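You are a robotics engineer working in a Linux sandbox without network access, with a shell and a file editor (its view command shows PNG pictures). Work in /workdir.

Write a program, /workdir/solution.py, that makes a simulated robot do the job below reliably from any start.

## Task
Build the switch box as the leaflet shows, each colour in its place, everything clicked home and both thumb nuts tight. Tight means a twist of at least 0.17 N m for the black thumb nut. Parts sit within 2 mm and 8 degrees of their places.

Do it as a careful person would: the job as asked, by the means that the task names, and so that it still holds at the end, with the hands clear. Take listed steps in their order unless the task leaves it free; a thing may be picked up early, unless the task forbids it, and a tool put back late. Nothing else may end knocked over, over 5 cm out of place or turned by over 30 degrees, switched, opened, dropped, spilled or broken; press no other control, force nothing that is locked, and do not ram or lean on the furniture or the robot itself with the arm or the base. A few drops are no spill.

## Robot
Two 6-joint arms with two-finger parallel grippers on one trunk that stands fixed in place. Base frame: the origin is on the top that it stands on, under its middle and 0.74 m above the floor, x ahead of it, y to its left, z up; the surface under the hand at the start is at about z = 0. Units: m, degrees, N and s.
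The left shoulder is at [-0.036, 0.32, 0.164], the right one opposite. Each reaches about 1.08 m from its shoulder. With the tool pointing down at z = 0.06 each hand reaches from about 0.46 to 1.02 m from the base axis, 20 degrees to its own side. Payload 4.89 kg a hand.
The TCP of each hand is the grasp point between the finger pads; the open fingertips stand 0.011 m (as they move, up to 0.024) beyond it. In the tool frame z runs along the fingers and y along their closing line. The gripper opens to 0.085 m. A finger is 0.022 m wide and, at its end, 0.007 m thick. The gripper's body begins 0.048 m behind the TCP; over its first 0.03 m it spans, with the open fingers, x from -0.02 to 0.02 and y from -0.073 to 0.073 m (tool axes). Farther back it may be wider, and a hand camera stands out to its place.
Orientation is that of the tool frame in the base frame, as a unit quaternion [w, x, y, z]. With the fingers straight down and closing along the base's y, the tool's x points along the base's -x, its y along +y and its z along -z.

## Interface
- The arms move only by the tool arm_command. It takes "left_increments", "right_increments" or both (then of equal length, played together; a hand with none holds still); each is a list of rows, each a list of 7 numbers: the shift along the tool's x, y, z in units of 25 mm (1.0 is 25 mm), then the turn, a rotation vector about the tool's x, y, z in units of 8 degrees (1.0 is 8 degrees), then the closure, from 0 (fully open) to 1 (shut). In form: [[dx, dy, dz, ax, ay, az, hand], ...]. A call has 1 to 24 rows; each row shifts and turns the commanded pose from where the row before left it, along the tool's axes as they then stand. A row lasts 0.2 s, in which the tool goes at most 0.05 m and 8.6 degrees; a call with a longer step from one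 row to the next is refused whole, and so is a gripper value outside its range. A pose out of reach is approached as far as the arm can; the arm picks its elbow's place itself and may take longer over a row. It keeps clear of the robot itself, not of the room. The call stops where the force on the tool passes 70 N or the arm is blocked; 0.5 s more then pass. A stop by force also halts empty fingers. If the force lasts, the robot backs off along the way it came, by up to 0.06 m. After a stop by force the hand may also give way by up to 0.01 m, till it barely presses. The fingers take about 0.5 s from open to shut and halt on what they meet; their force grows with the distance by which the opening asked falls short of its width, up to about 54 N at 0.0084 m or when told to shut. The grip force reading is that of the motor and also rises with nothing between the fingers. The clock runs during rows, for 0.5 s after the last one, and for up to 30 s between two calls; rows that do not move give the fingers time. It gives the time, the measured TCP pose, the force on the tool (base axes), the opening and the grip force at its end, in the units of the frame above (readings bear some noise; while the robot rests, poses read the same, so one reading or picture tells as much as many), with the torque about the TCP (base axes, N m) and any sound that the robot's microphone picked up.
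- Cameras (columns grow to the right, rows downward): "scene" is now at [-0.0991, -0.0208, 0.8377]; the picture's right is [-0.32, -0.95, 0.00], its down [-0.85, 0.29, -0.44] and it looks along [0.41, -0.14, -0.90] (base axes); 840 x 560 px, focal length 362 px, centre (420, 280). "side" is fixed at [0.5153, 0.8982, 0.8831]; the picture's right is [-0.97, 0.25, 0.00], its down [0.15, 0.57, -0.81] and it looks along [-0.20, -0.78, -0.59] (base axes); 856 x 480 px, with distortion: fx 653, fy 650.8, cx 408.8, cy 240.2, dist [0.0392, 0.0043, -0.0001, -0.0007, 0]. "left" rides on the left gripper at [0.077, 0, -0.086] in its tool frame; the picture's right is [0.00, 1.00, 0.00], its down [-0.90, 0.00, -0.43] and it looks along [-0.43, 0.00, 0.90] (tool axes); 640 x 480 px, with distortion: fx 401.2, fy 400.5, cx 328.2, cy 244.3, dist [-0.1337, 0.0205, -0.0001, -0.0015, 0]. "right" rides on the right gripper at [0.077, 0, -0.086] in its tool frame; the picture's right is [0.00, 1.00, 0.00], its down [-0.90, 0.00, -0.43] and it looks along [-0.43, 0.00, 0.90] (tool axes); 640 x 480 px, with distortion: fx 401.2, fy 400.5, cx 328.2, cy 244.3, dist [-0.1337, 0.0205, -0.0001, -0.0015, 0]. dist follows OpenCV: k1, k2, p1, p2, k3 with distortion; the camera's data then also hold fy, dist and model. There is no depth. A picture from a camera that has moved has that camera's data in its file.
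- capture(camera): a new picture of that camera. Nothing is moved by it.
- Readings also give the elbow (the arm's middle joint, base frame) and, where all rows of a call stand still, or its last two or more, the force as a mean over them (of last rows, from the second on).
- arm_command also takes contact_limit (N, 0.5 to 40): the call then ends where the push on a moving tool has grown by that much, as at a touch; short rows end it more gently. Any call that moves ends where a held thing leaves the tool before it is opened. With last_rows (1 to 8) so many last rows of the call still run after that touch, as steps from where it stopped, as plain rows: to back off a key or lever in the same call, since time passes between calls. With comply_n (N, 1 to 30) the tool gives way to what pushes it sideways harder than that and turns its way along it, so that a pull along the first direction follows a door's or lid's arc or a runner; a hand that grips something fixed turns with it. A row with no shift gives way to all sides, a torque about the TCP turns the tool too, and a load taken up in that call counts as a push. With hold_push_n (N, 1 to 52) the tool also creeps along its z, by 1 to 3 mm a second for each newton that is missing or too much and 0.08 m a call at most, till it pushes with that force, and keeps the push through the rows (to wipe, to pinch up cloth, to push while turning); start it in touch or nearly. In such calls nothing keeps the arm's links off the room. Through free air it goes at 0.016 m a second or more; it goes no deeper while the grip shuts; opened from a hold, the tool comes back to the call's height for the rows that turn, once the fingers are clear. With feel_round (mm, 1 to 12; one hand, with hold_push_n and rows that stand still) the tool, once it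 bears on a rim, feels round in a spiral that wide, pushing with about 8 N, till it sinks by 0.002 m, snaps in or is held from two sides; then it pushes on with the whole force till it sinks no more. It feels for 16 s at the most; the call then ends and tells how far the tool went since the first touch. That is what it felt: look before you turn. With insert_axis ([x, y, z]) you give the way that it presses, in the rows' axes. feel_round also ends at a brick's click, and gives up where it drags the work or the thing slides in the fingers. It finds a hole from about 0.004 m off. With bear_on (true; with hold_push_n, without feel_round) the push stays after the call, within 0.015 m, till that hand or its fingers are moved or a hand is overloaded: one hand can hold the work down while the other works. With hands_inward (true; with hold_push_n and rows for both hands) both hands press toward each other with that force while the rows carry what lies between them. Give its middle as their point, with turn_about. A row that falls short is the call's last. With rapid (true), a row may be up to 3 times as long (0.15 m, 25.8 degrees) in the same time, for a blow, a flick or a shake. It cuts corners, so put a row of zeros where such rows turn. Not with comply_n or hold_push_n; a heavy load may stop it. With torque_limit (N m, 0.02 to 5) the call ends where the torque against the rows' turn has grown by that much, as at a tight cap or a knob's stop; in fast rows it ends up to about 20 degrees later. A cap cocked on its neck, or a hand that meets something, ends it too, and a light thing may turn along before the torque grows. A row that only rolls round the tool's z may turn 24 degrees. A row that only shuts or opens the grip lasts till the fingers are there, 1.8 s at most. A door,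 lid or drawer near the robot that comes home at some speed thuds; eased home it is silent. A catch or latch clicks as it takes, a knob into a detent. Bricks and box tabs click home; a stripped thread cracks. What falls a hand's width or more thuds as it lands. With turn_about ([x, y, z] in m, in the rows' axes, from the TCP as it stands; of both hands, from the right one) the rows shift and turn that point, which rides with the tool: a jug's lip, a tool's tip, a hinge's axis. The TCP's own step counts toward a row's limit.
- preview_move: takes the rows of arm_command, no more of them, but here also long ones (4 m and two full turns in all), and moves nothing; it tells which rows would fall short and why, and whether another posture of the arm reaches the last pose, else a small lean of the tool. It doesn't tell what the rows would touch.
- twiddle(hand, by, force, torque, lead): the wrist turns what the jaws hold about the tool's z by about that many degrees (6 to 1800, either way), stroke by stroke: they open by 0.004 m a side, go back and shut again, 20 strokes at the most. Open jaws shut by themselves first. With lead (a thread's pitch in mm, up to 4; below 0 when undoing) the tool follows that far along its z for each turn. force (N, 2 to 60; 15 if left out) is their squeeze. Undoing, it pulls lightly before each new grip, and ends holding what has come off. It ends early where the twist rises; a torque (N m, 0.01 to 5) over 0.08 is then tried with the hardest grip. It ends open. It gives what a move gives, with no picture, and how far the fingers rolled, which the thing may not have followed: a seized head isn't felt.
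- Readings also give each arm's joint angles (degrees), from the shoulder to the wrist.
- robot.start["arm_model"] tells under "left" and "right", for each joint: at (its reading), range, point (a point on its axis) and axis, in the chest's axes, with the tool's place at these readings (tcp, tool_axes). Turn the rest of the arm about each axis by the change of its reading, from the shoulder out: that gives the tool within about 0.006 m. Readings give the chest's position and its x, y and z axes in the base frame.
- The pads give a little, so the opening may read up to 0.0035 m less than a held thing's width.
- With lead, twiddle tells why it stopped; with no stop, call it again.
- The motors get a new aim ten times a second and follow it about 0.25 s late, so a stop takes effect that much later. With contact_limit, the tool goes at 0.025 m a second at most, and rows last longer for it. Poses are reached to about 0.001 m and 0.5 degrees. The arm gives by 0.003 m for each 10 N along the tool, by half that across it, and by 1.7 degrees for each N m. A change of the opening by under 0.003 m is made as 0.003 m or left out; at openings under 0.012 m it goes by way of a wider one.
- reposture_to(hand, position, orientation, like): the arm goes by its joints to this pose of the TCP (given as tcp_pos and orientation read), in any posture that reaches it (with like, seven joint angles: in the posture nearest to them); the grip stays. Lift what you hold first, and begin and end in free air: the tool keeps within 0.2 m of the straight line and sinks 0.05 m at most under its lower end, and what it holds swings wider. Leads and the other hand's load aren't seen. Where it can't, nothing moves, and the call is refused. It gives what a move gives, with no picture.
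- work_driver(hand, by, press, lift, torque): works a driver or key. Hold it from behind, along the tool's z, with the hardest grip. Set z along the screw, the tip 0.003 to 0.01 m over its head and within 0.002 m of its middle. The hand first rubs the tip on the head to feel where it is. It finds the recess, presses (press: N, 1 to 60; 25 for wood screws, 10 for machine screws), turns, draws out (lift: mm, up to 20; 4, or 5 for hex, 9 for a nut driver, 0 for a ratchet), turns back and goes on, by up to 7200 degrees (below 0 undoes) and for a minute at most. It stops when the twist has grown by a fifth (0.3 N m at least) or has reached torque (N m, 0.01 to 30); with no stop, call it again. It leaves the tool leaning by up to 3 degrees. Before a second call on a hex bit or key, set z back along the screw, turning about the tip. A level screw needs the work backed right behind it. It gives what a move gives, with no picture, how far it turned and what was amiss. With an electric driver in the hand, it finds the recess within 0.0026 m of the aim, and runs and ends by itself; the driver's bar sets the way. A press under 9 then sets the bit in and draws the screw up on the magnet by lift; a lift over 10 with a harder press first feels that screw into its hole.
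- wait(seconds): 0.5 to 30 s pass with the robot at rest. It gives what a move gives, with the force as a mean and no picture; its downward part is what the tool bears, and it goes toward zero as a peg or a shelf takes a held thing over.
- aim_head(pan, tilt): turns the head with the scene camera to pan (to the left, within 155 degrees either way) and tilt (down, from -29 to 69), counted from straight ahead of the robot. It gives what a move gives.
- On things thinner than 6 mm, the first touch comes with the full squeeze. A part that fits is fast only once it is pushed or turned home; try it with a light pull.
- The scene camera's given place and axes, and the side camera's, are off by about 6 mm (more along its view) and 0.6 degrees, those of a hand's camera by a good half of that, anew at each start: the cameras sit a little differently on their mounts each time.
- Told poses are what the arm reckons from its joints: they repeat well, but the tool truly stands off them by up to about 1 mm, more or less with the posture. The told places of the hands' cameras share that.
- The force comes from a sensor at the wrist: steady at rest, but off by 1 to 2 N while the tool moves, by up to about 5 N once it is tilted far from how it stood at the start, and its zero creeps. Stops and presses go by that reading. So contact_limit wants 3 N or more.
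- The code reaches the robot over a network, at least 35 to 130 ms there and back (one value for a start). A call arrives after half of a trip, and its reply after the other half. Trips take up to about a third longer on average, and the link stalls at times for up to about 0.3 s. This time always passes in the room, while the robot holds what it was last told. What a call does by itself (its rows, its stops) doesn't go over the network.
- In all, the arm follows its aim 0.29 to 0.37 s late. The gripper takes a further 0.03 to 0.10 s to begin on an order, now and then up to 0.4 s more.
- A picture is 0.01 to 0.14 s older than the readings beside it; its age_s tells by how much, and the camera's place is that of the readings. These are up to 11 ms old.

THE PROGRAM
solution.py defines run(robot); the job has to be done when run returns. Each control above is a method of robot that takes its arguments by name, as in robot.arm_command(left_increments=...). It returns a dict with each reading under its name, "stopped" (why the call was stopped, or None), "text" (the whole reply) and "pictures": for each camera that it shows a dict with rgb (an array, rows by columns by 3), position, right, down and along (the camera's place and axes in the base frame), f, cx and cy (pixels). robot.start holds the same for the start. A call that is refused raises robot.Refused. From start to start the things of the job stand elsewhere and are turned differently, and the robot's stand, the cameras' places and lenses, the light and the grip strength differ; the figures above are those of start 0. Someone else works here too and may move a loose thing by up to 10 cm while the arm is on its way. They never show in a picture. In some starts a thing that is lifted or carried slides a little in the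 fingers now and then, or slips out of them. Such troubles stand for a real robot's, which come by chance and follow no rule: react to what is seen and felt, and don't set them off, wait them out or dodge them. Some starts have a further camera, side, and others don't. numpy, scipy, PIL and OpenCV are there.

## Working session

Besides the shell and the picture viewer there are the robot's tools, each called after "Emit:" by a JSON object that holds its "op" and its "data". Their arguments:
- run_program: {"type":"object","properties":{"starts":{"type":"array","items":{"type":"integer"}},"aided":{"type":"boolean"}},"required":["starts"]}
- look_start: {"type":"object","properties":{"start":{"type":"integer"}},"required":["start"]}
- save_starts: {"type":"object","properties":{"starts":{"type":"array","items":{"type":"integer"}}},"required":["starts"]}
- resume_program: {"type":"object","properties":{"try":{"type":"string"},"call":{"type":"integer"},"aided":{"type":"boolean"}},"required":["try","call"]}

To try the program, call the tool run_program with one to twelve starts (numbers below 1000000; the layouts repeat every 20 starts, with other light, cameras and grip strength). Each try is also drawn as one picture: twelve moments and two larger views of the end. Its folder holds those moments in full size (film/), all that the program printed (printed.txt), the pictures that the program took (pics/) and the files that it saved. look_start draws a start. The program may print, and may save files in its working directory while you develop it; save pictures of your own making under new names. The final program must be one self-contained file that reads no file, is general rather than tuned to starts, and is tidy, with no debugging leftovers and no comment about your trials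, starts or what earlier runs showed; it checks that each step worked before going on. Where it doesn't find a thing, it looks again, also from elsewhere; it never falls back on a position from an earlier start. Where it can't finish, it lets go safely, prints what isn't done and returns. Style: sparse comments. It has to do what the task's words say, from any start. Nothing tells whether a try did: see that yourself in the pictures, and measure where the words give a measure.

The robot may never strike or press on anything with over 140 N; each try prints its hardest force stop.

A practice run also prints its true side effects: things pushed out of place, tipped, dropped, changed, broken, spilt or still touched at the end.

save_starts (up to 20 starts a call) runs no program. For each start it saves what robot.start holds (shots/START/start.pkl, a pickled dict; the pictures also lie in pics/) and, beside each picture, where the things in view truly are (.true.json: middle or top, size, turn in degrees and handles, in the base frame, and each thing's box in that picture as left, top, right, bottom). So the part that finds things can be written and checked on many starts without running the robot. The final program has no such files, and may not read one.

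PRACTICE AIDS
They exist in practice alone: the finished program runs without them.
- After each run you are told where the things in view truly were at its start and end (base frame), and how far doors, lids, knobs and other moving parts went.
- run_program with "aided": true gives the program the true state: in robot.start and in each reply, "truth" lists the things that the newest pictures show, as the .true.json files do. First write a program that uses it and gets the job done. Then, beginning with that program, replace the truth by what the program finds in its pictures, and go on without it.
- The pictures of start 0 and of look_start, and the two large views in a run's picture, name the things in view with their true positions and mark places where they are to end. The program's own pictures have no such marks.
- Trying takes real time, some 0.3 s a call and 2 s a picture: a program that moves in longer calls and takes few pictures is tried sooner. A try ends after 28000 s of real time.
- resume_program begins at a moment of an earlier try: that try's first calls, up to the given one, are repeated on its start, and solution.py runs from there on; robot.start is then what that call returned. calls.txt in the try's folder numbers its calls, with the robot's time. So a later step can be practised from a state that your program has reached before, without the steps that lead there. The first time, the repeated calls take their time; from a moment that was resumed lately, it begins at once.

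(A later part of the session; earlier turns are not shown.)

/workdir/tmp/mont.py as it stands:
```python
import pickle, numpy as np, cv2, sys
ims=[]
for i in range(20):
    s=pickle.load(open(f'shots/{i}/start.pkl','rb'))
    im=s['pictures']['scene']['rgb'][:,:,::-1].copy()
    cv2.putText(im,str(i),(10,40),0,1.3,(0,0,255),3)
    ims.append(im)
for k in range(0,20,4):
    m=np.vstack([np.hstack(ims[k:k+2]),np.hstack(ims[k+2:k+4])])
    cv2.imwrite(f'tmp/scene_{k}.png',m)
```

```bash
cd /workdir; cat src/e_find.py; cat dev/fake.py; cat dev/build.sh dev/last.sh dev/mont.py
```

```text
# ---------------------------------------------------------------- finding things

# Each material is a path through (red against green, yellow against blue, log brightness) from plain to glaring.
TINTS = {
    'mat': [(-0.52, -0.06, -0.55), (-0.46, -0.05, 0.1)],
    'dark': [(-0.35, -0.06, -1.3), (0, 0, -1.4), (0, 0, -0.15)],
    'black': [(-0.1, 0, -2.2), (0, 0, -1.1)],
    'hole': [(-0.45, -0.05, -0.5), (-0.35, -0.05, -1.4), (0, 0, -1.6), (0, 0, -0.6)],
    'steel': [(-0.1, 0, 0.0), (0, 0, 0.9)],
    'grey': [(-0.15, -0.02, -0.4), (0, 0, 0.1), (0, 0, 0.6)],
    'stud': [(-0.3, -0.03, -0.5), (0, 0, 0), (0, 0, 0.8)],
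    'wine': [(0.4, 0.18, -0.9), (0.2, 0.1, -0.3), (0.06, 0.03, 0.5)],
    'brass': [(0.1, 0.4, -0.6), (0.27, 0.53, 0), (0.2, 0.72, 0.2), (0.08, 0.25, 0.7)],
    'brown': [(0.3, 0.5, -0.7), (0.45, 0.6, -0.1), (0.15, 0.2, 0.45)],
    'red': [(0.8, 0.45, -0.8), (1.3, 0.7, -0.2), (0.35, 0.2, 0.35)],
    'yellow': [(0.05, 0.85, -0.5), (0.2, 1.08, 0.25), (0.08, 0.35, 0.65)],
    'blue': [(-0.45, -0.75, -0.8), (-0.35, -0.97, -0.1), (-0.08, -0.28, 0.45)],
    'green': [(-0.8, 0.15, -0.8), (-0.92, 0.24, -0.3), (-0.3, 0.1, 0.3)],
}


def likeness(colours, material):
    """From 0 to 1, how well colours pass for a material."""
    r, g, b = np.moveaxis(colours, -1, 0)
    level = (r + g + b) / 3 + 0.1
    scale = np.array([0.1, 0.06 if material in ('mat', 'green') else 0.09, 0.25], np.float32)
    tint = np.stack([(r - g) / level, ((r + g) / 2 - b) / level, np.log(np.maximum(level, 0.05))], -1) / scale
    path = np.array(TINTS[material], np.float32) / scale
    gaps = []
    for a, c in zip(path, path[1:]):
        off = tint - a
        off -= np.clip(off @ (c - a) / dot(c - a, c - a), 0, 1)[..., None] * (c - a)
        gaps.append(np.einsum('...i,...i', off, off))
    return np.exp(-0.5 * np.min(gaps, 0))


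def resemblance(sights, T):
    """How well the colours under a shape's faces suit their materials, from 0 to 1."""
    scores = {}
    for view, shape, parent, screens in sights:
        eye = apply(inv(parent @ T), view.eye)
        across = axes(X + 0.37 * Y, shape.middle - eye)[:, :2]
        points = shape.middle + (np.mgrid[-1:1:36j, -1:1:36j].reshape(2, -1).T * shape.radius) @ across.T
        faces = shape.cast(eye, points - eye)
        points, faces = points[faces >= 0], faces[faces >= 0]
        rays = points - eye
        depth = (shape.offsets[faces] - shape.normals[faces] @ eye) / dot(shape.normals[faces], rays)
        points = apply(parent @ T, eye + depth[:, None] * rays)
        shown = view.shows(points, screens)
        for material in set(shape.materials[faces[shown]]):
            pixels = view.project(points[shown & (shape.materials[faces] == material)])
            scores.setdefault(material, []).extend(likeness(view.sample(view.colour, pixels[None])[0], material))
    weights = [len(values) ** 0.5 for values in scores.values()]
    return float(np.exp(np.average([np.log(np.mean(v) + 0.02) for v in scores.values()], weights=weights))) if scores else 0.0


def edge_field(image, faint):
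    """Two channels that give the direction of edges and are near 1 in size wherever one is clear."""
    image = cv2.GaussianBlur(image, (0, 0), 0.6).reshape(*image.shape[:2], -1)
    gx, gy = np.gradient(image, axis=(0, 1))
    size = (gx * gx + gy * gy).sum(-1) + faint ** 2
    return [(gx * gx - gy * gy).sum(-1) / size, (2 * gx * gy).sum(-1) / size]


class Chart:
    """A patch of the bench from straight above, put together from the steepest views."""

    def __init__(self, views, low, high, pitch, height):
        self.low, self.pitch = np.array(low, float), pitch
        self.size = [fft.next_fast_len(int(n), True) for n in (np.array(high) - low) / pitch]
        grid = self.low + pitch * np.moveaxis(np.indices(self.size), 0, -1)
        self.points = np.dstack([grid, height(grid) if callable(height) else np.full(self.size, height)])
        total, weight, self.clear = 0, 1e-12, np.zeros(self.size, np.float32)
        for view in views:
            shown = view.shows(self.points[::3, ::3]).astype(np.float32)
            shown = cv2.resize(cv2.erode(shown, np.ones((3, 3))), None, fx=3, fy=3)[:self.size[0], :self.size[1]]
            if shown.any():
                colour = view.sample(view.colour, view.project(self.points))
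                w = shown ** 4 * (unit(view.eye - self.points)[..., 2] ** 60 + 1e-7)
                total, weight = total + w[..., None] * colour, weight + w
                self.clear = np.maximum(self.clear, shown * likeness(colour, 'mat'))
        self.colour = (total / weight[..., None] if np.ndim(weight) else np.zeros((*self.size, 3))).astype(np.float32)
        self.seen = np.broadcast_to(weight > 1e-9, self.size)
        self.edges = [fft.rfft2(e * self.seen) for e in edge_field(self.colour, 0.025 + 0.04 * self.colour.mean(-1))]
        self.spectrum = functools.cache(lambda material: fft.rfft2(likeness(self.colour, material) * self.seen))

    def correlate(self, spectra, layers):
        return fft.irfft2(sum(s * fft.rfft2(np.float32(layer), self.size).conj() for s, layer in zip(spectra, layers)), self.size)

    def match(self, shape, stance, yaws, count, where=True):
        """The best places for a shape in this stance: score, x, y and turn about the vertical."""
        n = int(shape.radius / self.pitch) + 3
        grid = np.moveaxis(np.mgrid[-3 * n - 1:3 * n + 2, -3 * n - 1:3 * n + 2], 0, -1).reshape(-1, 2) * self.pitch / 3
        faces = shape.cast(shape.middle + np.c_[grid, np.ones(len(grid))] @ stance, np.tile(-stance[2], (len(grid), 1)))
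        names = shape.materials[faces].reshape(6 * n + 3, -1)
        materials = [m for m in sorted(set(names.flat)) if m]
        weights = np.array([(names == m).sum() for m in materials]) ** 0.4
        best, turns = np.full(self.size, -99, np.float32), np.zeros(self.size)
        for yaw in yaws:
            spin = cv2.getRotationMatrix2D((3 * n + 1, 3 * n + 1), float(yaw), 1)
            masks = [cv2.resize(cv2.warpAffine(np.float32(names == m), spin, names.shape), (2 * n + 1,) * 2, interpolation=cv2.INTER_AREA)
                     for m in materials]
            field = edge_field(np.dstack(masks), 0.2)
            score = np.log(np.maximum(self.correlate(self.edges, field) / np.hypot(*field).sum(), 0.02))
            for m, mask, weight in zip(materials, masks, weights / weights.sum()):
                score += 1.5 * weight * np.log(abs(self.correlate([self.spectrum(m)], [mask / mask.sum()])) + 0.05)
            score = np.roll(score, (n, n), (0, 1))
            turns[score > best] = yaw
            best = np.maximum(best, score)
        peaks = np.argwhere((best == ndimage.maximum_filter(best, max(3, n // 2))) & self.seen & where)
        peaks = peaks[np.argsort(-best[tuple(peaks.T)])[:count]]
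        return [(np.exp(best[i, j]), *self.points[i, j, :2], turns[i, j]) for i, j in peaks]


class Thing:
    """Something to find: its shape, the ways it may lie, and where it is."""

    def __init__(self, name, shape, stances=(), seat=(0, 0, 0)):
        self.name, self.kind, self.shape, self.stances = name, name.split()[-1], shape, stances
        self.seat = frame(p=np.array(seat) * MM)
        self.round = self.kind in ('nut', 'lamp')
        self.T = self.grip = None
        self.placed = False

    @property
    def centre(self):
        return apply(self.T, self.shape.middle)

    def resting(self, R, x, y, floor):
        T = frame(R, np.array([x, y, 0]) - R @ self.shape.middle)
        return moved(T, (floor - apply(T, self.shape.points)[:, 2].min()) * Z)


LEVEL, LOOSE, FIXED = (2.5, 2.5, 0.5, 1, 1, 8), (2.5, 2.5, 3, 7, 7, 8), (6, 6, 1, 0.2, 0.2, 3)


def best_views(views, shape, T, count, clutter):
    """The views that show most of a thing, and most steeply."""
    corners = apply(T, shape.boxes.corners().reshape(-1, 3))
    rated = []
    for view in views:
        way = view.eye - corners.mean(0)
        rated.append(view.shows(corners).mean() ** 3 * unit(way)[2] ** 2 / norm(way))
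    return [(views[k], shape, np.eye(4), views[k].screens + clutter) for k in np.argsort(rated)[::-1][:count] if rated[k] > 0.15 * max(rated)]


def refine(views, shape, T, spread, clutter=Boxes(), slack=0.8):
    """Fit a rough pose; returns its merit and the pose."""
    sights = best_views(views, shape, T, 3, clutter)
    if not sights:
        return 0.0, T
    wide = int(2 + 0.4 * spread[0] * 2.2 / norm(sights[0][0].eye - T[:3, 3]))
    T, share = fit(sights, T, spread, wide, slack, (2.5, 1.5, 1, 1))
    return share * resemblance(sights, T), T


def find_large(shape, views, height, yaws, low=(0, -0.7), high=(0.7, 0.7), z=0.0, pattern=None, clutter=Boxes()):
    """Merit and pose of a thing that stands level; its pattern lies at that height."""
    chart, pattern = Chart(views, low, high, 0.004, height + z), pattern or shape
    found = [refine(views, shape, flat(x, y, yaw + half, z) @ frame(p=-pattern.middle * [1, 1, 0]), FIXED, clutter)
             for _, x, y, yaw in chart.match(pattern, np.eye(3), yaws, 3) for half in ((0, 180) if len(yaws) > 30 else (0,))]
    return max(found, key=lambda f: f[0], default=(0.0, None))


def over(stand, points, margin=0.0):
    local = (np.asarray(points)[..., :2] - stand.T[:2, 3]) @ stand.T[:2, :2]
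    return (abs(local) < stand.shape.size[:2] / 2 + margin).all(-1)


def top(stand):
    return stand.T[2, 3] + {'tray': FOAM, 'chassis': PLATE, 'cover': DECK}[stand.kind] * MM


def floor(stands, points, margin=0.0):
    return np.max([over(stand, points, margin) * top(stand) for stand in stands] + [np.zeros(np.shape(points)[:-1])], 0)


def guesses(thing, stands, R, x, y):
    """The ways a part may rest at this spot, each with how far it may be off."""
    spot = np.array([x, y, 0])
    low = float(floor(stands, spot, -0.003))
    for height in {low, float(floor(stands, spot, 0.003))}:
        yield thing.resting(R, x, y, height), LEVEL
    for stand in stands:
        if over(stand, spot, -0.003):
            if stand.kind == 'chassis':
                yield from ((thing.resting(R, x, y, z * MM), LOOSE) for z in (PLATE + 2, SOCKET))
            elif R[2, 2] > 0.9 and thing.kind in ('fuse', 'rocker', 'relay'):
                yield thing.resting(R, x, y, top(stand) - 0.0065), (2.5, 2.5, 2, 3, 3, 8)
        elif over(stand, spot, thing.shape.radius) and top(stand) < low + 0.02:
            local = apply(inv(stand.T), spot) * [1, 1, 0]
            half = stand.shape.size * [0.5, 0.5, 0] - [0.003, 0.003, 0]
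            away = stand.T[:3, :3] @ (local - np.clip(local, -half, half))
            yield from ((thing.resting(turn(cross(Z, away), lean) @ R, x, y, low), LOOSE) for lean in (15, 30))


def candidates(thing, views, chart, stands, where, count, least=0.0):
    """Fitted poses of a part with their merits."""
    spots = [(score * weight, weight, turn(Z, yaw) @ stance, x, y) for stance, yaws, weight in thing.stances if weight >= least
             for score, x, y, yaw in chart.match(thing.shape, stance, yaws, count, where)]
    spots.sort(key=lambda spot: -spot[0])
    found = []
    for score, weight, R, x, y in spots[:count]:
        if score > 0.3 * spots[0][0]:
            for T, spread in guesses(thing, stands, R, x, y):
                merit, T = refine(views, thing.shape, T, spread)
                found.append((merit * weight * (0.93 if spread is LOOSE else 1), T))
    return found


def reads_upright(views, T):
    """Above zero if the meter's face reads 88.8 V from this side, below zero if from the other."""
    text = np.zeros((64, 160), np.float32)
    for x, y in itertools.product((27, 59, 107), (21, 42)):
        cv2.ellipse(text, (x, y), (11, 10), 0, 0, 360, 1.0, 5)
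    cv2.polylines(text, [np.array([(135, 39), (144, 59), (153, 39)])], False, 3.0, 4)
    grid = np.dstack([*np.meshgrid(np.linspace(-20, 20, 160), np.linspace(8, -8, 64)), np.full((64, 160), 2)]) * MM

    def detail(image):
        return unit((cv2.GaussianBlur(image, (0, 0), 3) - cv2.GaussianBlur(image, (0, 0), 12)).ravel())

    faces = [view.sample(view.colour, view.project(apply(T, grid))).sum(-1) for view in views if view.shows(apply(T, grid[::9, ::9])).all()]
    return sum(detail(face) @ (detail(text) - detail(text)[::-1]) for face in faces)


def make_parts():
    """The small parts in the leaflet's order, with the ways they may lie and their seats."""
    full, half = range(0, 360, 15), range(0, 180, 15)
    up, down, deck = np.eye(3), turn(X, 180), PLATE + DECK
    flanks = [(turn(X, 88), full, 0.8), (turn(X, -88), full, 0.8)]
    fuses = [Thing(f'{c} fuse', fuse(c), [(turn(Y, -87), full, 1), (up, half, 0.9), flanks[0]], (x, 0, SOCKET)) for c, x in FUSE_X.items()]
    relay = Thing('relay', RELAY, [(turn(X, 90), full, 1), (turn(X, -90), full, 0.97), (turn(Y, 90), full, 0.8),
                                   (turn(Y, -90), full, 0.8), (down, full, 0.8), (up, half, 0.7)], (-52, 0, SOCKET))
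    nuts = [Thing(f'{k} nut', NUT, [(up, [0], 1), (down, [0], 0.97), (turn(X, 90), full, 0.8)], (x, 0, deck))
            for k, x in (('first', -97), ('second', 97))]
    meter = Thing('meter', METER, [(up, range(0, 180, 10), 1), (down, half, 0.7), *flanks], (-52, 0, deck))
    rockers = [Thing(f'{c} rocker', rocker(c), [(turn(Y, -84), full, 1), (turn(Y, 84), full, 0.97), (up, full, 0.9), *flanks], (x, -9, deck))
               for c, x in PANEL_X.items()]
    lamps = [Thing(f'{c} lamp', lamp(c), [(turn(Y, -84), full, 1), (up, [0], 0.8)], (x, 17, deck)) for c, x in PANEL_X.items()]
    return [*fuses, relay, *nuts, meter, *rockers, *lamps]
"""Kinematic stand-in: tests planning on the true poses, without pictures."""
import sys,time,traceback; sys.path.insert(0,'dev')
from data import *
import glob,os
code=''.join(open(f).read() for f in sorted(glob.glob('/workdir/src/[a-z]_*.py'))); open('/workdir/tmp/all.py','w').write(code)
exec(compile(code,'/workdir/tmp/all.py','exec'))
np.set_printoptions(suppress=True,precision=2,linewidth=200)
class Fake:
    def __init__(s,start):
        s.start=dict(start); s.now=dict(start); s.now['text']=''; s.now['stopped']=None; s.clock=0
        s.link={h:Linkage(start['arm_model'][h],np.array(start['chest position'])) for h in('left','right')}
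        s.T={h:frame(Rotation.from_quat(np.roll(start[h+'_orientation'],-1)).as_matrix(),start[h+'_tcp_pos']) for h in s.link}
    def arm_command(s,**k):
        h='left' if 'left_increments' in k else 'right'; rows=k[h+'_increments']
        for r in rows:
            assert norm(np.array(r[:3]))<=2.0001 and (norm(np.array(r[3:6]))*8<=8.6 or abs(r[5])*8<=24 and abs(r[3])+abs(r[4])<1e-6),r
            s.T[h]=s.T[h]@frame(expm(np.radians(r[3:6])*8),np.array(r[:3])*.025)
        q=s.link[h].inverse(s.T[h],0); s.clock+=.2*len(rows)+.6
        if not np.isfinite(q).all(): print('   UNREACHABLE',h,s.T[h][:3,3]); q=np.array(s.now[h+'_joint angles'])[[0,1,3,4,5,6]]
        w=.085*(1-rows[-1][6]); w=max(w,s.block.get(h,0))
        s.now.update({h+'_tcp_pos':s.T[h][:3,3].copy(),h+'_orientation':np.roll(Rotation.from_matrix(s.T[h][:3,:3]).as_quat(),1),h+'_joint angles':np.insert(q,2,0),h+'_grip_width':w,'clock':s.clock})
        return dict(s.now)
    def capture(s,camera):
        s.clock+=.1; s.shots+=1
        return dict(s.now,pictures={camera:dict(rgb=np.zeros((480,640,3),np.uint8),f=401,cx=320,cy=240)})
class Blind(Assembler):
    def gauge(s,*a,**k): return 1
    def locate(s,*a,**k): return True
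    def confirm(s,*a): return True
    def track(s,v): pass
    def register(s,v,*a): return s.base.T,1
    def screw_down(s,*a): pass
    def grasp(s,thing,pick):
        s.robot.block[pick.hand.name]=pick.width; s.notes.append('%s%.0f'%(pick.hand.name[0],slant((thing.T@inv(pick.grip))[:3,2],-Z))+('n' if pick.opening-pick.width<.007 else '')); return super().grasp(thing,pick)
    def hand_over(s,giver,thing):
        s.robot.block[giver.other.name]=FITS[thing.kind].width*MM; r=super().hand_over(giver,thing); s.notes.append('H' if r else 'h'); s.robot.block[(giver if r else giver.other).name]=0; return r
    def put_down(s,hand): s.notes.append('PUT'); super().put_down(hand); s.robot.block[hand.name]=0
    def look(s,hand,*a,**k):
        v=super().look(hand,*a,**k)
        if not v: s.notes.append('noview'+('S' if k.get('beside') else ''))
        return v
    def drag(s,*a): s.notes.append('DRAG%.0f'%(norm(a[-1])*1e3)); super().drag(*a)
    def bear_down(s,hand,*a): return True
    def step_aside(s,*a,**k):
        r=super().step_aside(*a,**k); s.notes+=[] if r else ['ASIDEFAIL']; return r
reads_upright=lambda *a:1
def scene(s):
    f='/workdir/tmp/scene%d.pkl'%s
    if not os.path.exists(f):
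        L,V,m=calibrated(globals(),s); V=[v for v in V if v.tag=='survey']; b=Assembler(Fake(L['start'])); b.survey=lambda:V; b.take_stock()
        mat=b.mat; mat.spectrum=mat.edges=mat.colour=None; st={k:v for k,v in L['start'].items() if k!='pictures'}
        pickle.dump((st,[t.T for t in b.things],b.furniture.__dict__,mat.__dict__),open(f,'wb'))
    st,Ts,fu,mat=pickle.load(open(f,'rb')); r=Fake(st); r.block={}; r.shots=0; b=Blind(r); b.notes=[]
    for t,T in zip(b.things,Ts): t.T=T
    b.furniture=Boxes(**fu); b.mat=Chart.__new__(Chart); b.mat.__dict__.update(mat); return b
if __name__=='__main__':
    for s in map(int,sys.argv[1:]):
        import faulthandler; faulthandler.dump_traceback_later(120,exit=True)
        b=scene(s); t0=time.time(); row=[]
        for th in [*b.parts[:5],b.cover,*b.parts[5:]]:
            b.notes=[]
            if th.T is None: row.append(th.name+':MISSING'); continue
            try: b.set_in(th)
            except Trouble as e:
                b.notes.append('TROUBLE '+th.name+' '+str(e)+str(th.centre.round(3))); th.grip=None; th.placed=True; th.T=b.home(th)
                for h in b.hands: h.load=None
            b.robot.block={}; row.append('.'.join(b.notes))
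        print(s,'clock %.0f shots %d cpu %.0f |'%(b.robot.clock,b.robot.shots,time.time()-t0),' '.join(row),flush=True)
#!/bin/bash
cd /workdir; cat src/[a-z]_*.py "$@" > solution.py; python3 -m py_compile solution.py && wc -l solution.py
#!/bin/bash
# montage of the pictures of the newest run: last.sh cols scale [crop]
R=$(ls -d /workdir/runs/* | tail -1)
python3 /workdir/dev/mont.py /workdir/tmp/m.png $1 $2 $3 $(ls $R/pics/*.png | grep -v /000_)
import sys, cv2, numpy as np
# usage: mont.py out cols scale [flip] [crop=x0,y0,x1,y1] files...
a=sys.argv[1:]; out,cols,sc=a[0],int(a[1]),float(a[2]); fs=a[3:]
flip=False; crop=None
while fs[0]=='flip' or fs[0].startswith('crop='):
    if fs[0]=='flip': flip=True
    else: crop=[int(x) for x in fs[0][5:].split(',')]
    fs=fs[1:]
ims=[]
for f in fs:
    im=cv2.imread(f)
    if crop: im=im[crop[1]:crop[3],crop[0]:crop[2]]
    if flip: im=im[::-1,::-1]
    im=cv2.resize(im,None,fx=sc,fy=sc,interpolation=cv2.INTER_CUBIC if sc>1 else cv2.INTER_AREA)
    cv2.putText(im,f.split('/')[-1][:-4],(3,14),0,0.5,(255,0,255),1)
    ims.append(im)
H=max(i.shape[0] for i in ims);W=max(i.shape[1] for i in ims)
ims=[cv2.copyMakeBorder(i,0,H-i.shape[0],0,W-i.shape[1],0) for i in ims]
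while len(ims)%cols: ims.append(np.zeros_like(ims[0]))
cv2.imwrite(out,np.vstack([np.hstack(ims[i:i+cols]) for i in range(0,len(ims),cols)]))
```

```bash
cd /workdir; sleep 60; ls /tmp/bash_jobs.1000/4cb691ed5e3a/; tail -n 25 tmp/o2 | cut -c1-300 | tail -n 14;  tail -n 12 /tmp/bash_jobs.1000/4cb691ed5e3a/stderr | cut -c1-200; ps aux | grep fake.py | head -3; dev/build.sh dev/trace.py
```

```text
pid
stderr
stdout
waiter
10 clock 685 shots 152 cpu 97 | l0.H r0.H.noviewS l0.H r0.H ASIDEFAIL.ASIDEFAIL.ASIDEFAIL.ASIDEFAIL.ASIDEFAIL.ASIDEFAIL.ASIDEFAIL.ASIDEFAIL.ASIDEFAIL.ASIDEFAIL.ASIDEFAIL.ASIDEFAIL.noview.ASIDEFAIL.ASIDEFAIL.ASIDEFAIL.ASIDEFAIL.ASIDEFAIL.TROUBLE relay no clear way[ 0.21 -0.42  0.01] r0 r0 l15.h.PUT.l
11 clock 662 shots 152 cpu 40 | r0.H l15.h.PUT.l0.H r0.H ASIDEFAIL.ASIDEFAIL.ASIDEFAIL.ASIDEFAIL.ASIDEFAIL.TROUBLE brown fuse no clear way[ 0.22 -0.41  0.  ] l0.H r0 r0 l0 l0 r0.H l0.H r0.H r0.H l0.H r0.H r0.H l30.H
12 clock 721 shots 153 cpu 89 | l0.H l0.H.noviewS r0.H r15.h.PUT.r0.H r1.H r0 r0 l0 r0 l0.H.noviewS r0.H DRAG75.l0.H.noviewS r0.H l0.H.noviewS r0.H r0.H DRAG50.l0.H.noviewS
13 clock 780 shots 161 cpu 65 | l0.H.noviewS l30.h.PUT.l0.H.noviewS r15.h.PUT.r0.H l0.h.PUT.l0.H.noviewS l0.H.noviewS r0.noviewS l0 r0 l0 r0.H r0.H r0.H r0.H l15.H r15.h.PUT.r0.H ASIDEFAIL.ASIDEFAIL.ASIDEFAIL.ASIDEFAIL.ASIDEFAIL.ASIDEFAIL.ASIDEFAIL.ASIDEFAIL.ASIDEFAIL.ASIDEFAIL.ASIDEFAIL.ASIDEFAIL.n
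14 clock 764 shots 162 cpu 44 | l15.h.PUT.l0.H.noviewS r0.H DRAG25.l0n.H r0.H DRAG25.l0.H r0 l0 r0 r0 r0.H l0.H r0n.H l0.H r0.H DRAG50.l0.H r0.H l0.H
15 clock 737 shots 165 cpu 57 | l0.h.PUT.l0.H r0.H r0.H l0.H ASIDEFAIL.ASIDEFAIL.ASIDEFAIL.ASIDEFAIL.ASIDEFAIL.ASIDEFAIL.ASIDEFAIL.ASIDEFAIL.ASIDEFAIL.ASIDEFAIL.ASIDEFAIL.ASIDEFAIL.noview.ASIDEFAIL.ASIDEFAIL.ASIDEFAIL.ASIDEFAIL.l1.ASIDEFAIL.H r0 l0 r15.H l0 r0.H l15.H r0.H r0.H l0.H r0.H l15n.H r0.H
16 clock 762 shots 166 cpu 49 | r0.H r0.H l0.H l15.h.PUT.l0.H r1.H r0 l0 l0 l0 l0.H DRAG75.l0.H r0.H DRAG25.r0.H l0.H l0.H r0.H l0n.h.PUT.l0.H
17 clock 737 shots 158 cpu 90 | r0.H l0.H r0.H r0.H l0.H r0 r0.noviewS ASIDEFAIL.ASIDEFAIL.ASIDEFAIL.ASIDEFAIL.ASIDEFAIL.ASIDEFAIL.ASIDEFAIL.ASIDEFAIL.ASIDEFAIL.ASIDEFAIL.ASIDEFAIL.ASIDEFAIL.noview.ASIDEFAIL.ASIDEFAIL.ASIDEFAIL.ASIDEFAIL.l15.h.PUT.l0 r0 l0.H r25 r0.H l0.H ASIDEFAIL.ASIDEFAIL.ASIDEFA
19 clock 704 shots 162 cpu 62 | r0.H l0.H r0.H l0.H.noviewS r0.H r0 r0 r0 l15.h.PUT.l0 l0.H r0.H l0n.h.PUT.l0.H l0.H l0.H r0.H l30.H r0.H
agent     4579  0.0  0.0   4320  2592 ?        S    21:31   0:00 grep fake.py
1897 solution.py
```

```bash
cd /workdir; ls runs | tr '\n' ' '; grep -l -i twiddle runs/*/printed.txt runs/*/calls.txt; cat dev/exp1.py | tail -45
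```

```text
002_start14 003_start14 004_start14 005_start14 006_start14 007_start14 008_start14 009_start14 010_start14 011_start14 012_start14 013_start14 014_start14 015_start0 015_start13 015_start5 016_start20 016_start21 016_start22 016_start23 016_start24 016_start25 016_start26 016_start27 016_start28 016_start29 017_start30 017_start31 017_start32 017_start33 017_start34 017_start35 017_start36 017_start37 017_start38 017_start39 018_start22 018_start23 runs/011_start14/calls.txt
runs/012_start14/calls.txt
runs/013_start14/calls.txt
    if parallel: RB=axes(np.cross(zB,zA),zB)
    else:
        RB=axes(np.cross(zB,yA),zB)
        if RB[0,0]>0: RB=RB@rot(Z,180)
    goto(B,frame(RB,H-zB*(tipz+tip(width))),.12,w=width+.01)
    goto(A,TA); A.cmd(A.still(2))
    Tp=tool(A)@held
    TB=frame(RB,Tp[:3,3]-zB*(tipz+tip(width)))
    goto(B,TB,.03); B.snap('pre'); A.snap('pre')
    goto(B,TB,step=.008); print('B err',B.err(),B.get('wrist_force'),A.get('wrist_force')); B.snap('at')
    print('B grip',B.grip(max(width-squeeze,0)),B.get('wrist_force'),A.get('wrist_force'))
    heldB=inv(tool(B))@tool(A)@held
    A.grip(A.get('grip_width')+.012); print('released',B.get('grip_width'),B.get('finger_force'),B.get('wrist_force'))
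    A.move(A.p-A.R[:,2]*.06); B.snap('held')
    print('heldB',heldB[:3,3]*1000,heldB[:3,:3].round(3).tolist())
    return heldB
def tool_for(held,seat,flip=False):
    T=seat@frame(rot(Z,180*flip),[0,0,0])@inv(held); return T
CH=frame(rot(Z,-90),[.305,.14,0])
def seat(x,y,z): return CH@frame(np.eye(3),[x,y,z])
def report(b,B,tag,z0=0): print(tag,(B.pose()[0]*1000).round(1),B.get('wrist_force'),B.get('moment'),B.get('grip_width'),b.last['clock'],b.extra())
def report(b,B,tag): print(tag,(B.pose()[0]*1000).round(1),B.get('wrist_force'),B.get('grip_width'),[e[:90] for e in b.extra() if not e.startswith('stopped')])
def chassis(b):
    t=truth(b,'steel chassis'); print('chassis',t['centre'],t['yaw'])
    return frame(rot(Z,t['yaw']),[*t['centre'][:2],0])
def steps(b,B,n,d,lim,tag):
    out=[]
    for k in range(n):
        B.move(B.p-[0,0,d]); f=B.get('wrist_force'); out.append(f"{B.pose()[0][2]*1000:.1f}:{f[2]:.0f}"+''.join(b.extra()))
        if f[2]>lim: break
    print(tag,' '.join(out)); B.p=B.p; return
def unload(b,B):
    p=B.pose()[0]; B.move([p[0],p[1],p[2]])
def insert(b,B,hb,loc,pin,name,push=25,flips=(0,1),spin=0,r=1.5,lim=28,hold=None):
    B.move([.33,.1,.2],down(0)); B.snap(); S=chassis(b)@frame(rot(Z,spin),loc)
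    T=max((tool_for(hb,S,f) for f in flips),key=lambda T:-T[0,0]+.1*T[1,0])
    goto(B,T,.09); goto(B,T,pin+.004); B.snap('above'); print('home at',(T[:3,3]*1000).round(1)); report(b,B,'above')
    B.cmd(B.rows(T[:3,3]+[0,0,(hold or 0)],step=.001),contact_limit=3); report(b,B,'touch')
    B.cmd(B.still(3),hold_push_n=push,feel_round=r); report(b,B,'feel'); B.snap(); show(b,name)
    return T
def press(b,B,T,top,name,w=0.,lim=48):
    B.grip(B.get('grip_width')+.005); B.move(B.p+[0,0,.03]); B.snap(); show(b,name)
    B.grip(w+.0015)
    B.cmd(B.rows([*B.p[:2],top+tip(0)-.002],step=.002),contact_limit=3); report(b,B,'ontop'); print('expect',(top+tip(0))*1000)
    steps(b,B,14,.002,lim,'press'); B.move(B.p+[0,0,.06]); B.snap(); show(b,name)
```

```bash
cd /workdir; tail -n 14 /tmp/bash_jobs.1000/4cb691ed5e3a/stderr | cut -c1-160;  tail -n 12 tmp/o2 | cut -c1-160 | tail -n 3; for r in 011 012 013 014; do echo == $r; grep -i twiddle runs/${r}_start14/calls.txt | cut -c1-200; tail -n 22 runs/${r}_start14/printed.txt | cut -c1-420; done
```

```text
  File "/workdir/tmp/all.py", line 1658 in fetch
  File "/workdir/tmp/all.py", line 1729 in set_in
  File "/workdir/dev/fake.py", line 63 in <module>
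== 011
43 126.7 s twiddle
46 189.1 s twiddle
49 222.9 s twiddle
home [304.1456 139.9977  60.5   ]
STOP stopped in row 11 (left hand): the force on the tool changed by as much as was asked; the commanded pose now l
touch [304.2 139.7  63.7] [0.3, -0.9, -1.4] 0.0559 []
STOP stopped in row 3 (left hand): it sank and bears again, or is held from two sides; the commanded pose is now th
feel [301.9 138.9  60.8] [0.5, -0.2, 0.7] 0.0559 ['the left tool went since the first touch: [-0.0023, -0.0009, -0.0021]']
   truth grey cover ([0.302, 0.139, 0.033], -91.0, 0)
push 60.8:2 60.7:7 60.6:17 60.5:23 60.3:28
   truth grey cover ([0.302, 0.139, 0.033], -91.0, 0)
chassis [0.303, 0.139, 0.036] -91.0
pick (array([-1.5 ,  0.7 , -0.79]), array([ 0.45, -0.15, -0.55])) (0.0248, 38.1) [-0.1, -0.5, 0.9]
lifted 0.0248 [0.4, -0.4, 0.0]
home [299.6099  42.4263  86.4   ]
STOP stopped in row 7 (left hand): the force on the tool changed by as much as was asked; the commanded pose now li
touch [299.   41.8  97.2] [1.2, 0.7, 0.7] 0.0248 []
STOP stopped in row 3 (left hand): it sank and bears again, or is held from two sides; the commanded pose is now th
feel [298.3  40.1  91.4] [1.8, 0.7, 0.6] 0.0248 ['the left tool went since the first touch: [-0.0003, -0.0021, 0.0]']
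['fingers rolled: 1080.0', 'strokes: 7'] 126.7 [299.5  40.2  88.5] [0.6, -0.2, -0.3] -140.1
[([0.304, 0.137, 0.036], -93.0, 0), ([0.199, -0.16, 0.008], -56.0, 0), ([0.3, 0.04, 0.071], -168.0, 0)]
['fingers rolled: 910.0', 'strokes: 6'] 189.1 [299.9  40.   87. ] [0.4, 0.0, 1.1] -149.9
[([0.304, 0.137, 0.036], -93.0, 0), ([0.199, -0.16, 0.008], -56.0, 0), ([0.3, 0.04, 0.069], 4.0, 0)]
['fingers rolled: 206.0', 'strokes: 4', 'stopped: the twist at the wrist rose to the torque asked for'] 222.9 [299.5  39.9  86.6] [0.5, -0.4, 0.7] -1.3
[([0.314, 0.136, 0.036], -99.0, 0), ([0.199, -0.16, 0.008], -56.0, 0), ([0.299, 0.04, 0.069], 153.0, 0)]
== 012
43 126.7 s twiddle
46 189.1 s twiddle
49 222.9 s twiddle
(0.0241, 37.1) [0.12, -0.01, -0.11]
[-3.6, 3.7, 19.6] [0.11, 0.22, -0.02] [([0.314, 0.136, 0.036], -99.0), ([0.299, 0.04, 0.069], 153.0)]
STOP stopped in row 3 (left hand): the torque grew by the amount asked; the commanded pose is now the measured one
0.2 -2.6 [0.7, -0.1, 0.8] [-0.07, 0.04, -0.26] ['stopped in row 3 (left hand): the torque grew by the amount asked; the commanded pose is now the measured one'] [([0.314, 0.136, 0.036], -99.0), ([0.299, 0.04, 0.069], 153.0)]
   relaxed [0.11, 0.04, -0.08] -2.0
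STOP stopped in row 3 (left hand): the torque grew by the amount asked; the commanded pose is now the measured one
0.3 -2.9 [0.6, -0.4, 1.3] [0.03, 0.01, -0.26] ['stopped in row 3 (left hand): the torque grew by the amount asked; the commanded pose is now the measured one'] [([0.314, 0.136, 0.036], -99.0), ([0.299, 0.04, 0.069], 153.0)]
   relaxed [0.11, -0.1, -0.19] -2.3
STOP stopped in row 3 (left hand): the torque grew by the amount asked; the commanded pose is now the measured one
0.4 -5.8 [0.3, 0.5, 1.6] [-0.02, 0.08, -0.09] ['stopped in row 3 (left hand): the torque grew by the amount asked; the commanded pose is now the measured one'] [([0.314, 0.136, 0.036], -99.0), ([0.299, 0.04, 0.069], 153.0)]
   relaxed [-0.08, 0.09, 0.11] -5.3
0.5 -44.7 [-5.0, 0.7, 21.6] [0.05, 0.16, 0.21] [] [([0.314, 0.136, 0.036], -99.0), ([0.299, 0.04, 0.069], 117.0)]
   relaxed [0.08, 0.03, 0.11] -44.9
0.6 -84.4 [-7.8, 0.6, 20.5] [0.22, 0.15, 0.32] [] [([0.314, 0.136, 0.036], -99.0), ([0.299, 0.04, 0.069], 77.0)]
   relaxed [0.17, 0.11, 0.0] -84.2
0.8 -123.4 [-7.4, 5.9, 22.1] [-0.06, 0.19, 0.43] [] [([0.314, 0.136, 0.036], -99.0), ([0.3, 0.04, 0.069], 39.0)]
   relaxed [0.28, 0.12, 0.07] -123.6
1.0 -163.1 [6.8, 2.2, 15.8] [0.63, -0.22, 0.34] [] [([0.35, 0.124, 0.036], -118.0), ([0.305, 0.039, 0.069], 1.0)]
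   relaxed [0.6, -0.31, -0.08] -163.1
== 013
43 126.7 s twiddle
46 189.1 s twiddle
8 60.0 [-1.0, 1.5, 4.0] [-0.29, -0.01, 0.05] [] wait [-0.07, 0.07, 0.04]
9 50.1 [0.1, 0.5, 2.5] [-0.1, 0.06, 0.02] [] [([0.305, 0.137, 0.036], -93.0), ([0.3, 0.04, 0.069], -96.0)]
10 40.0 [-6.4, 6.7, 33.0] [-0.07, 0.18, 0.11] [] wait [-0.12, 0.26, 0.09]
11 29.9 [-5.4, 6.6, 32.6] [-0.12, 0.29, 0.12] [] [([0.305, 0.137, 0.036], -93.0), ([0.3, 0.04, 0.069], -116.0)]
12 19.8 [-6.5, 7.8, 33.0] [-0.32, 0.22, 0.15] [] wait [-0.27, 0.31, 0.12]
13 9.9 [-2.7, 6.8, 32.4] [-0.29, 0.41, 0.16] [] [([0.305, 0.137, 0.036], -93.0), ([0.301, 0.04, 0.069], -135.0)]
14 -0.2 [-4.0, 4.0, 32.8] [-0.33, 0.28, 0.14] [] wait [-0.21, 0.4, 0.13]
15 -10.4 [-2.2, 1.8, 28.8] [-0.07, 0.31, 0.17] [] [([0.305, 0.137, 0.036], -93.0), ([0.301, 0.04, 0.069], -155.0)]
16 -20.1 [-4.0, 4.1, 33.1] [-0.17, 0.29, 0.27] [] wait [-0.08, 0.5, 0.22]
17 -29.6 [-4.2, 3.3, 32.3] [-0.02, 0.33, 0.3] [] [([0.305, 0.137, 0.036], -93.0), ([0.301, 0.04, 0.069], -174.0)]
18 -39.7 [-3.8, 2.1, 29.7] [-0.23, 0.25, 0.37] [] wait [-0.41, 0.28, 0.23]
19 -49.5 [-3.4, 1.6, 29.4] [-0.15, 0.34, 0.36] [] [([0.306, 0.137, 0.036], -93.0), ([0.301, 0.04, 0.069], 168.0)]
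20 -59.5 [-7.8, -0.9, 29.6] [-0.35, 0.28, 0.46] [] wait [-0.34, 0.32, 0.42]
21 -69.6 [-5.1, 1.2, 30.2] [-0.29, 0.32, 0.43] [] [([0.316, 0.137, 0.036], -98.0), ([0.302, 0.041, 0.069], 151.0)]
22 -79.2 [-3.9, 2.2, 30.0] [-0.14, 0.27, 0.47] [] wait [-0.14, 0.43, 0.35]
23 -89.2 [-3.1, 3.2, 30.5] [-0.23, 0.43, 0.59] [] [([0.331, 0.134, 0.036], -107.0), ([0.303, 0.041, 0.069], 135.0)]
24 -99.3 [-1.2, 6.1, 29.9] [-0.36, 0.13, 0.5] [] wait [-0.37, 0.22, 0.43]
25 -109.6 [-0.6, 6.2, 30.2] [0.1, -0.08, 0.45] [] [([0.351, 0.128, 0.036], -117.0), ([0.306, 0.042, 0.069], 121.0)]
26 -119.4 [0.2, 6.5, 28.8] [-0.15, 0.09, 0.4] [] wait [-0.1, -0.01, 0.43]
27 -129.5 [2.9, 9.5, 28.9] [-0.23, 0.11, 0.51] [] [([0.37, 0.117, 0.036], -129.0), ([0.309, 0.042, 0.069], 108.0)]
28 -139.4 [3.5, 9.4, 29.5] [-0.36, 0.31, 0.56] [] wait [-0.02, -0.19, 0.29]
29 -149.4 [5.2, 5.9, 28.7] [-0.02, -0.22, 0.41] [] [([0.39, 0.095, 0.036], -145.0), ([0.311, 0.039, 0.069], 92.0)]
== 014
near base r=0.17 yaw=0 | right hand would fall short: row 3, 4 (row 3: the arm would meet the robot's body; short by 0.057 m and 0.0 degrees; no clear posture reaches the last pose from here; it does with the tool turned by [-28.0, 10.0, 0.0] degrees about the base axes) 0.13
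near base r=0.17 yaw=-90 | right hand would fall short: row 3, 4 (row 3: the arm would meet the robot's body; short by 0.057 m and 0.0 degrees; no clear posture reaches the last pose from here; it does with the tool turned by [10.0, 28.0, 0.0] degrees about the base axes) 0.13
pole r=0.14 yaw=0 | every row is in reach 0.1
pole r=0.14 yaw=90 | every row is in reach 0.11
pole r=0.14 yaw=-90 | every row is in reach 0.11
pole r=0.14 yaw=170 | left hand would fall short: row 2, 3, 4 (row 2: joint 6 at its end (1 is at the shoulder); short by 0.062 m and 37.0 degrees; another posture of the arm reaches the last pose) 0.13
pole r=0.12 yaw=0 | every row is in reach 0.11
pole r=0.12 yaw=90 | every row is in reach 0.11
pole r=0.12 yaw=-90 | every row is in reach 0.11
pole r=0.12 yaw=170 | left hand would fall short: row 2, 3, 4 (row 2: joint 6 at its end (1 is at the shoulder); short by 0.067 m and 38.0 degrees; another posture of the arm reaches the last pose) 0.13
pole r=0.1 yaw=0 | left hand would fall short: row 4 (row 4: the arm would meet the robot's body; short by 0.038 m and 0.0 degrees; no clear posture reaches the last pose from here; it does with the tool turned by [-11.0, 11.0, 0.0] degrees about the base axes) 0.14
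pole r=0.1 yaw=90 | left hand would fall short: row 4 (row 4: the arm would meet the robot's body; short by 0.036 m and 0.0 degrees; no clear posture reaches the last pose from here) 0.15
pole r=0.1 yaw=-90 | left hand would fall short: row 4 (row 4: the arm would meet the robot's body; short by 0.036 m and 0.0 degrees; no clear posture reaches the last pose from here) 0.14
pole r=0.1 yaw=170 | left hand would fall short: row 2, 3, 4 (row 2: joint 6 at its end (1 is at the shoulder); short by 0.074 m and 39.0 degrees; another posture of the arm reaches the last pose) 0.13
pole r=0.08 yaw=0 | left hand would fall short: row 3, 4 (row 3: the arm would meet the robot's body; short by 0.006 m and 0.0 degrees; no clear posture reaches the last pose from here; it does with the tool turned by [0.0, 15.0, 0.0] degrees about the base axes) 0.14
pole r=0.08 yaw=90 | left hand would fall short: row 4 (row 4: the arm would meet the robot's body; short by 0.093 m and 0.0 degrees; no clear posture reaches the last pose from here) 0.15
pole r=0.08 yaw=-90 | left hand would fall short: row 4 (row 4: the arm would meet the robot's body; short by 0.093 m and 0.0 degrees; no clear posture reaches the last pose from here) 0.15
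pole r=0.08 yaw=170 | left hand would fall short: row 2, 3, 4 (row 2: joint 6 at its end (1 is at the shoulder); short by 0.082 m and 40.0 degrees; another posture of the arm reaches the last pose) 0.13
pole r=0.06 yaw=0 | left hand would fall short: row 3, 4 (row 3: the arm would meet the robot's body; short by 0.026 m and 0.0 degrees; no clear posture reaches the last pose from here; it does with the tool turned by [-30.0, 0.0, 0.0] degrees about the base axes) 0.15
pole r=0.06 yaw=90 | left hand would fall short: row 3, 4 (row 3: the arm would meet the robot's body; short by 0.019 m and 0.0 degrees; no clear posture reaches the last pose from here) 0.16
pole r=0.06 yaw=-90 | left hand would fall short: row 3, 4 (row 3: the arm would meet the robot's body; short by 0.019 m and 0.0 degrees; no clear posture reaches the last pose from here) 0.16
pole r=0.06 yaw=170 | left hand would fall short: row 2, 3, 4 (row 2: joint 6 at its end (1 is at the shoulder); short by 0.091 m and 41.0 degrees; no clear posture reaches the last pose from here; it does with the tool turned by [-9.0, 12.0, 0.0] degrees about the base axes) 0.13
```

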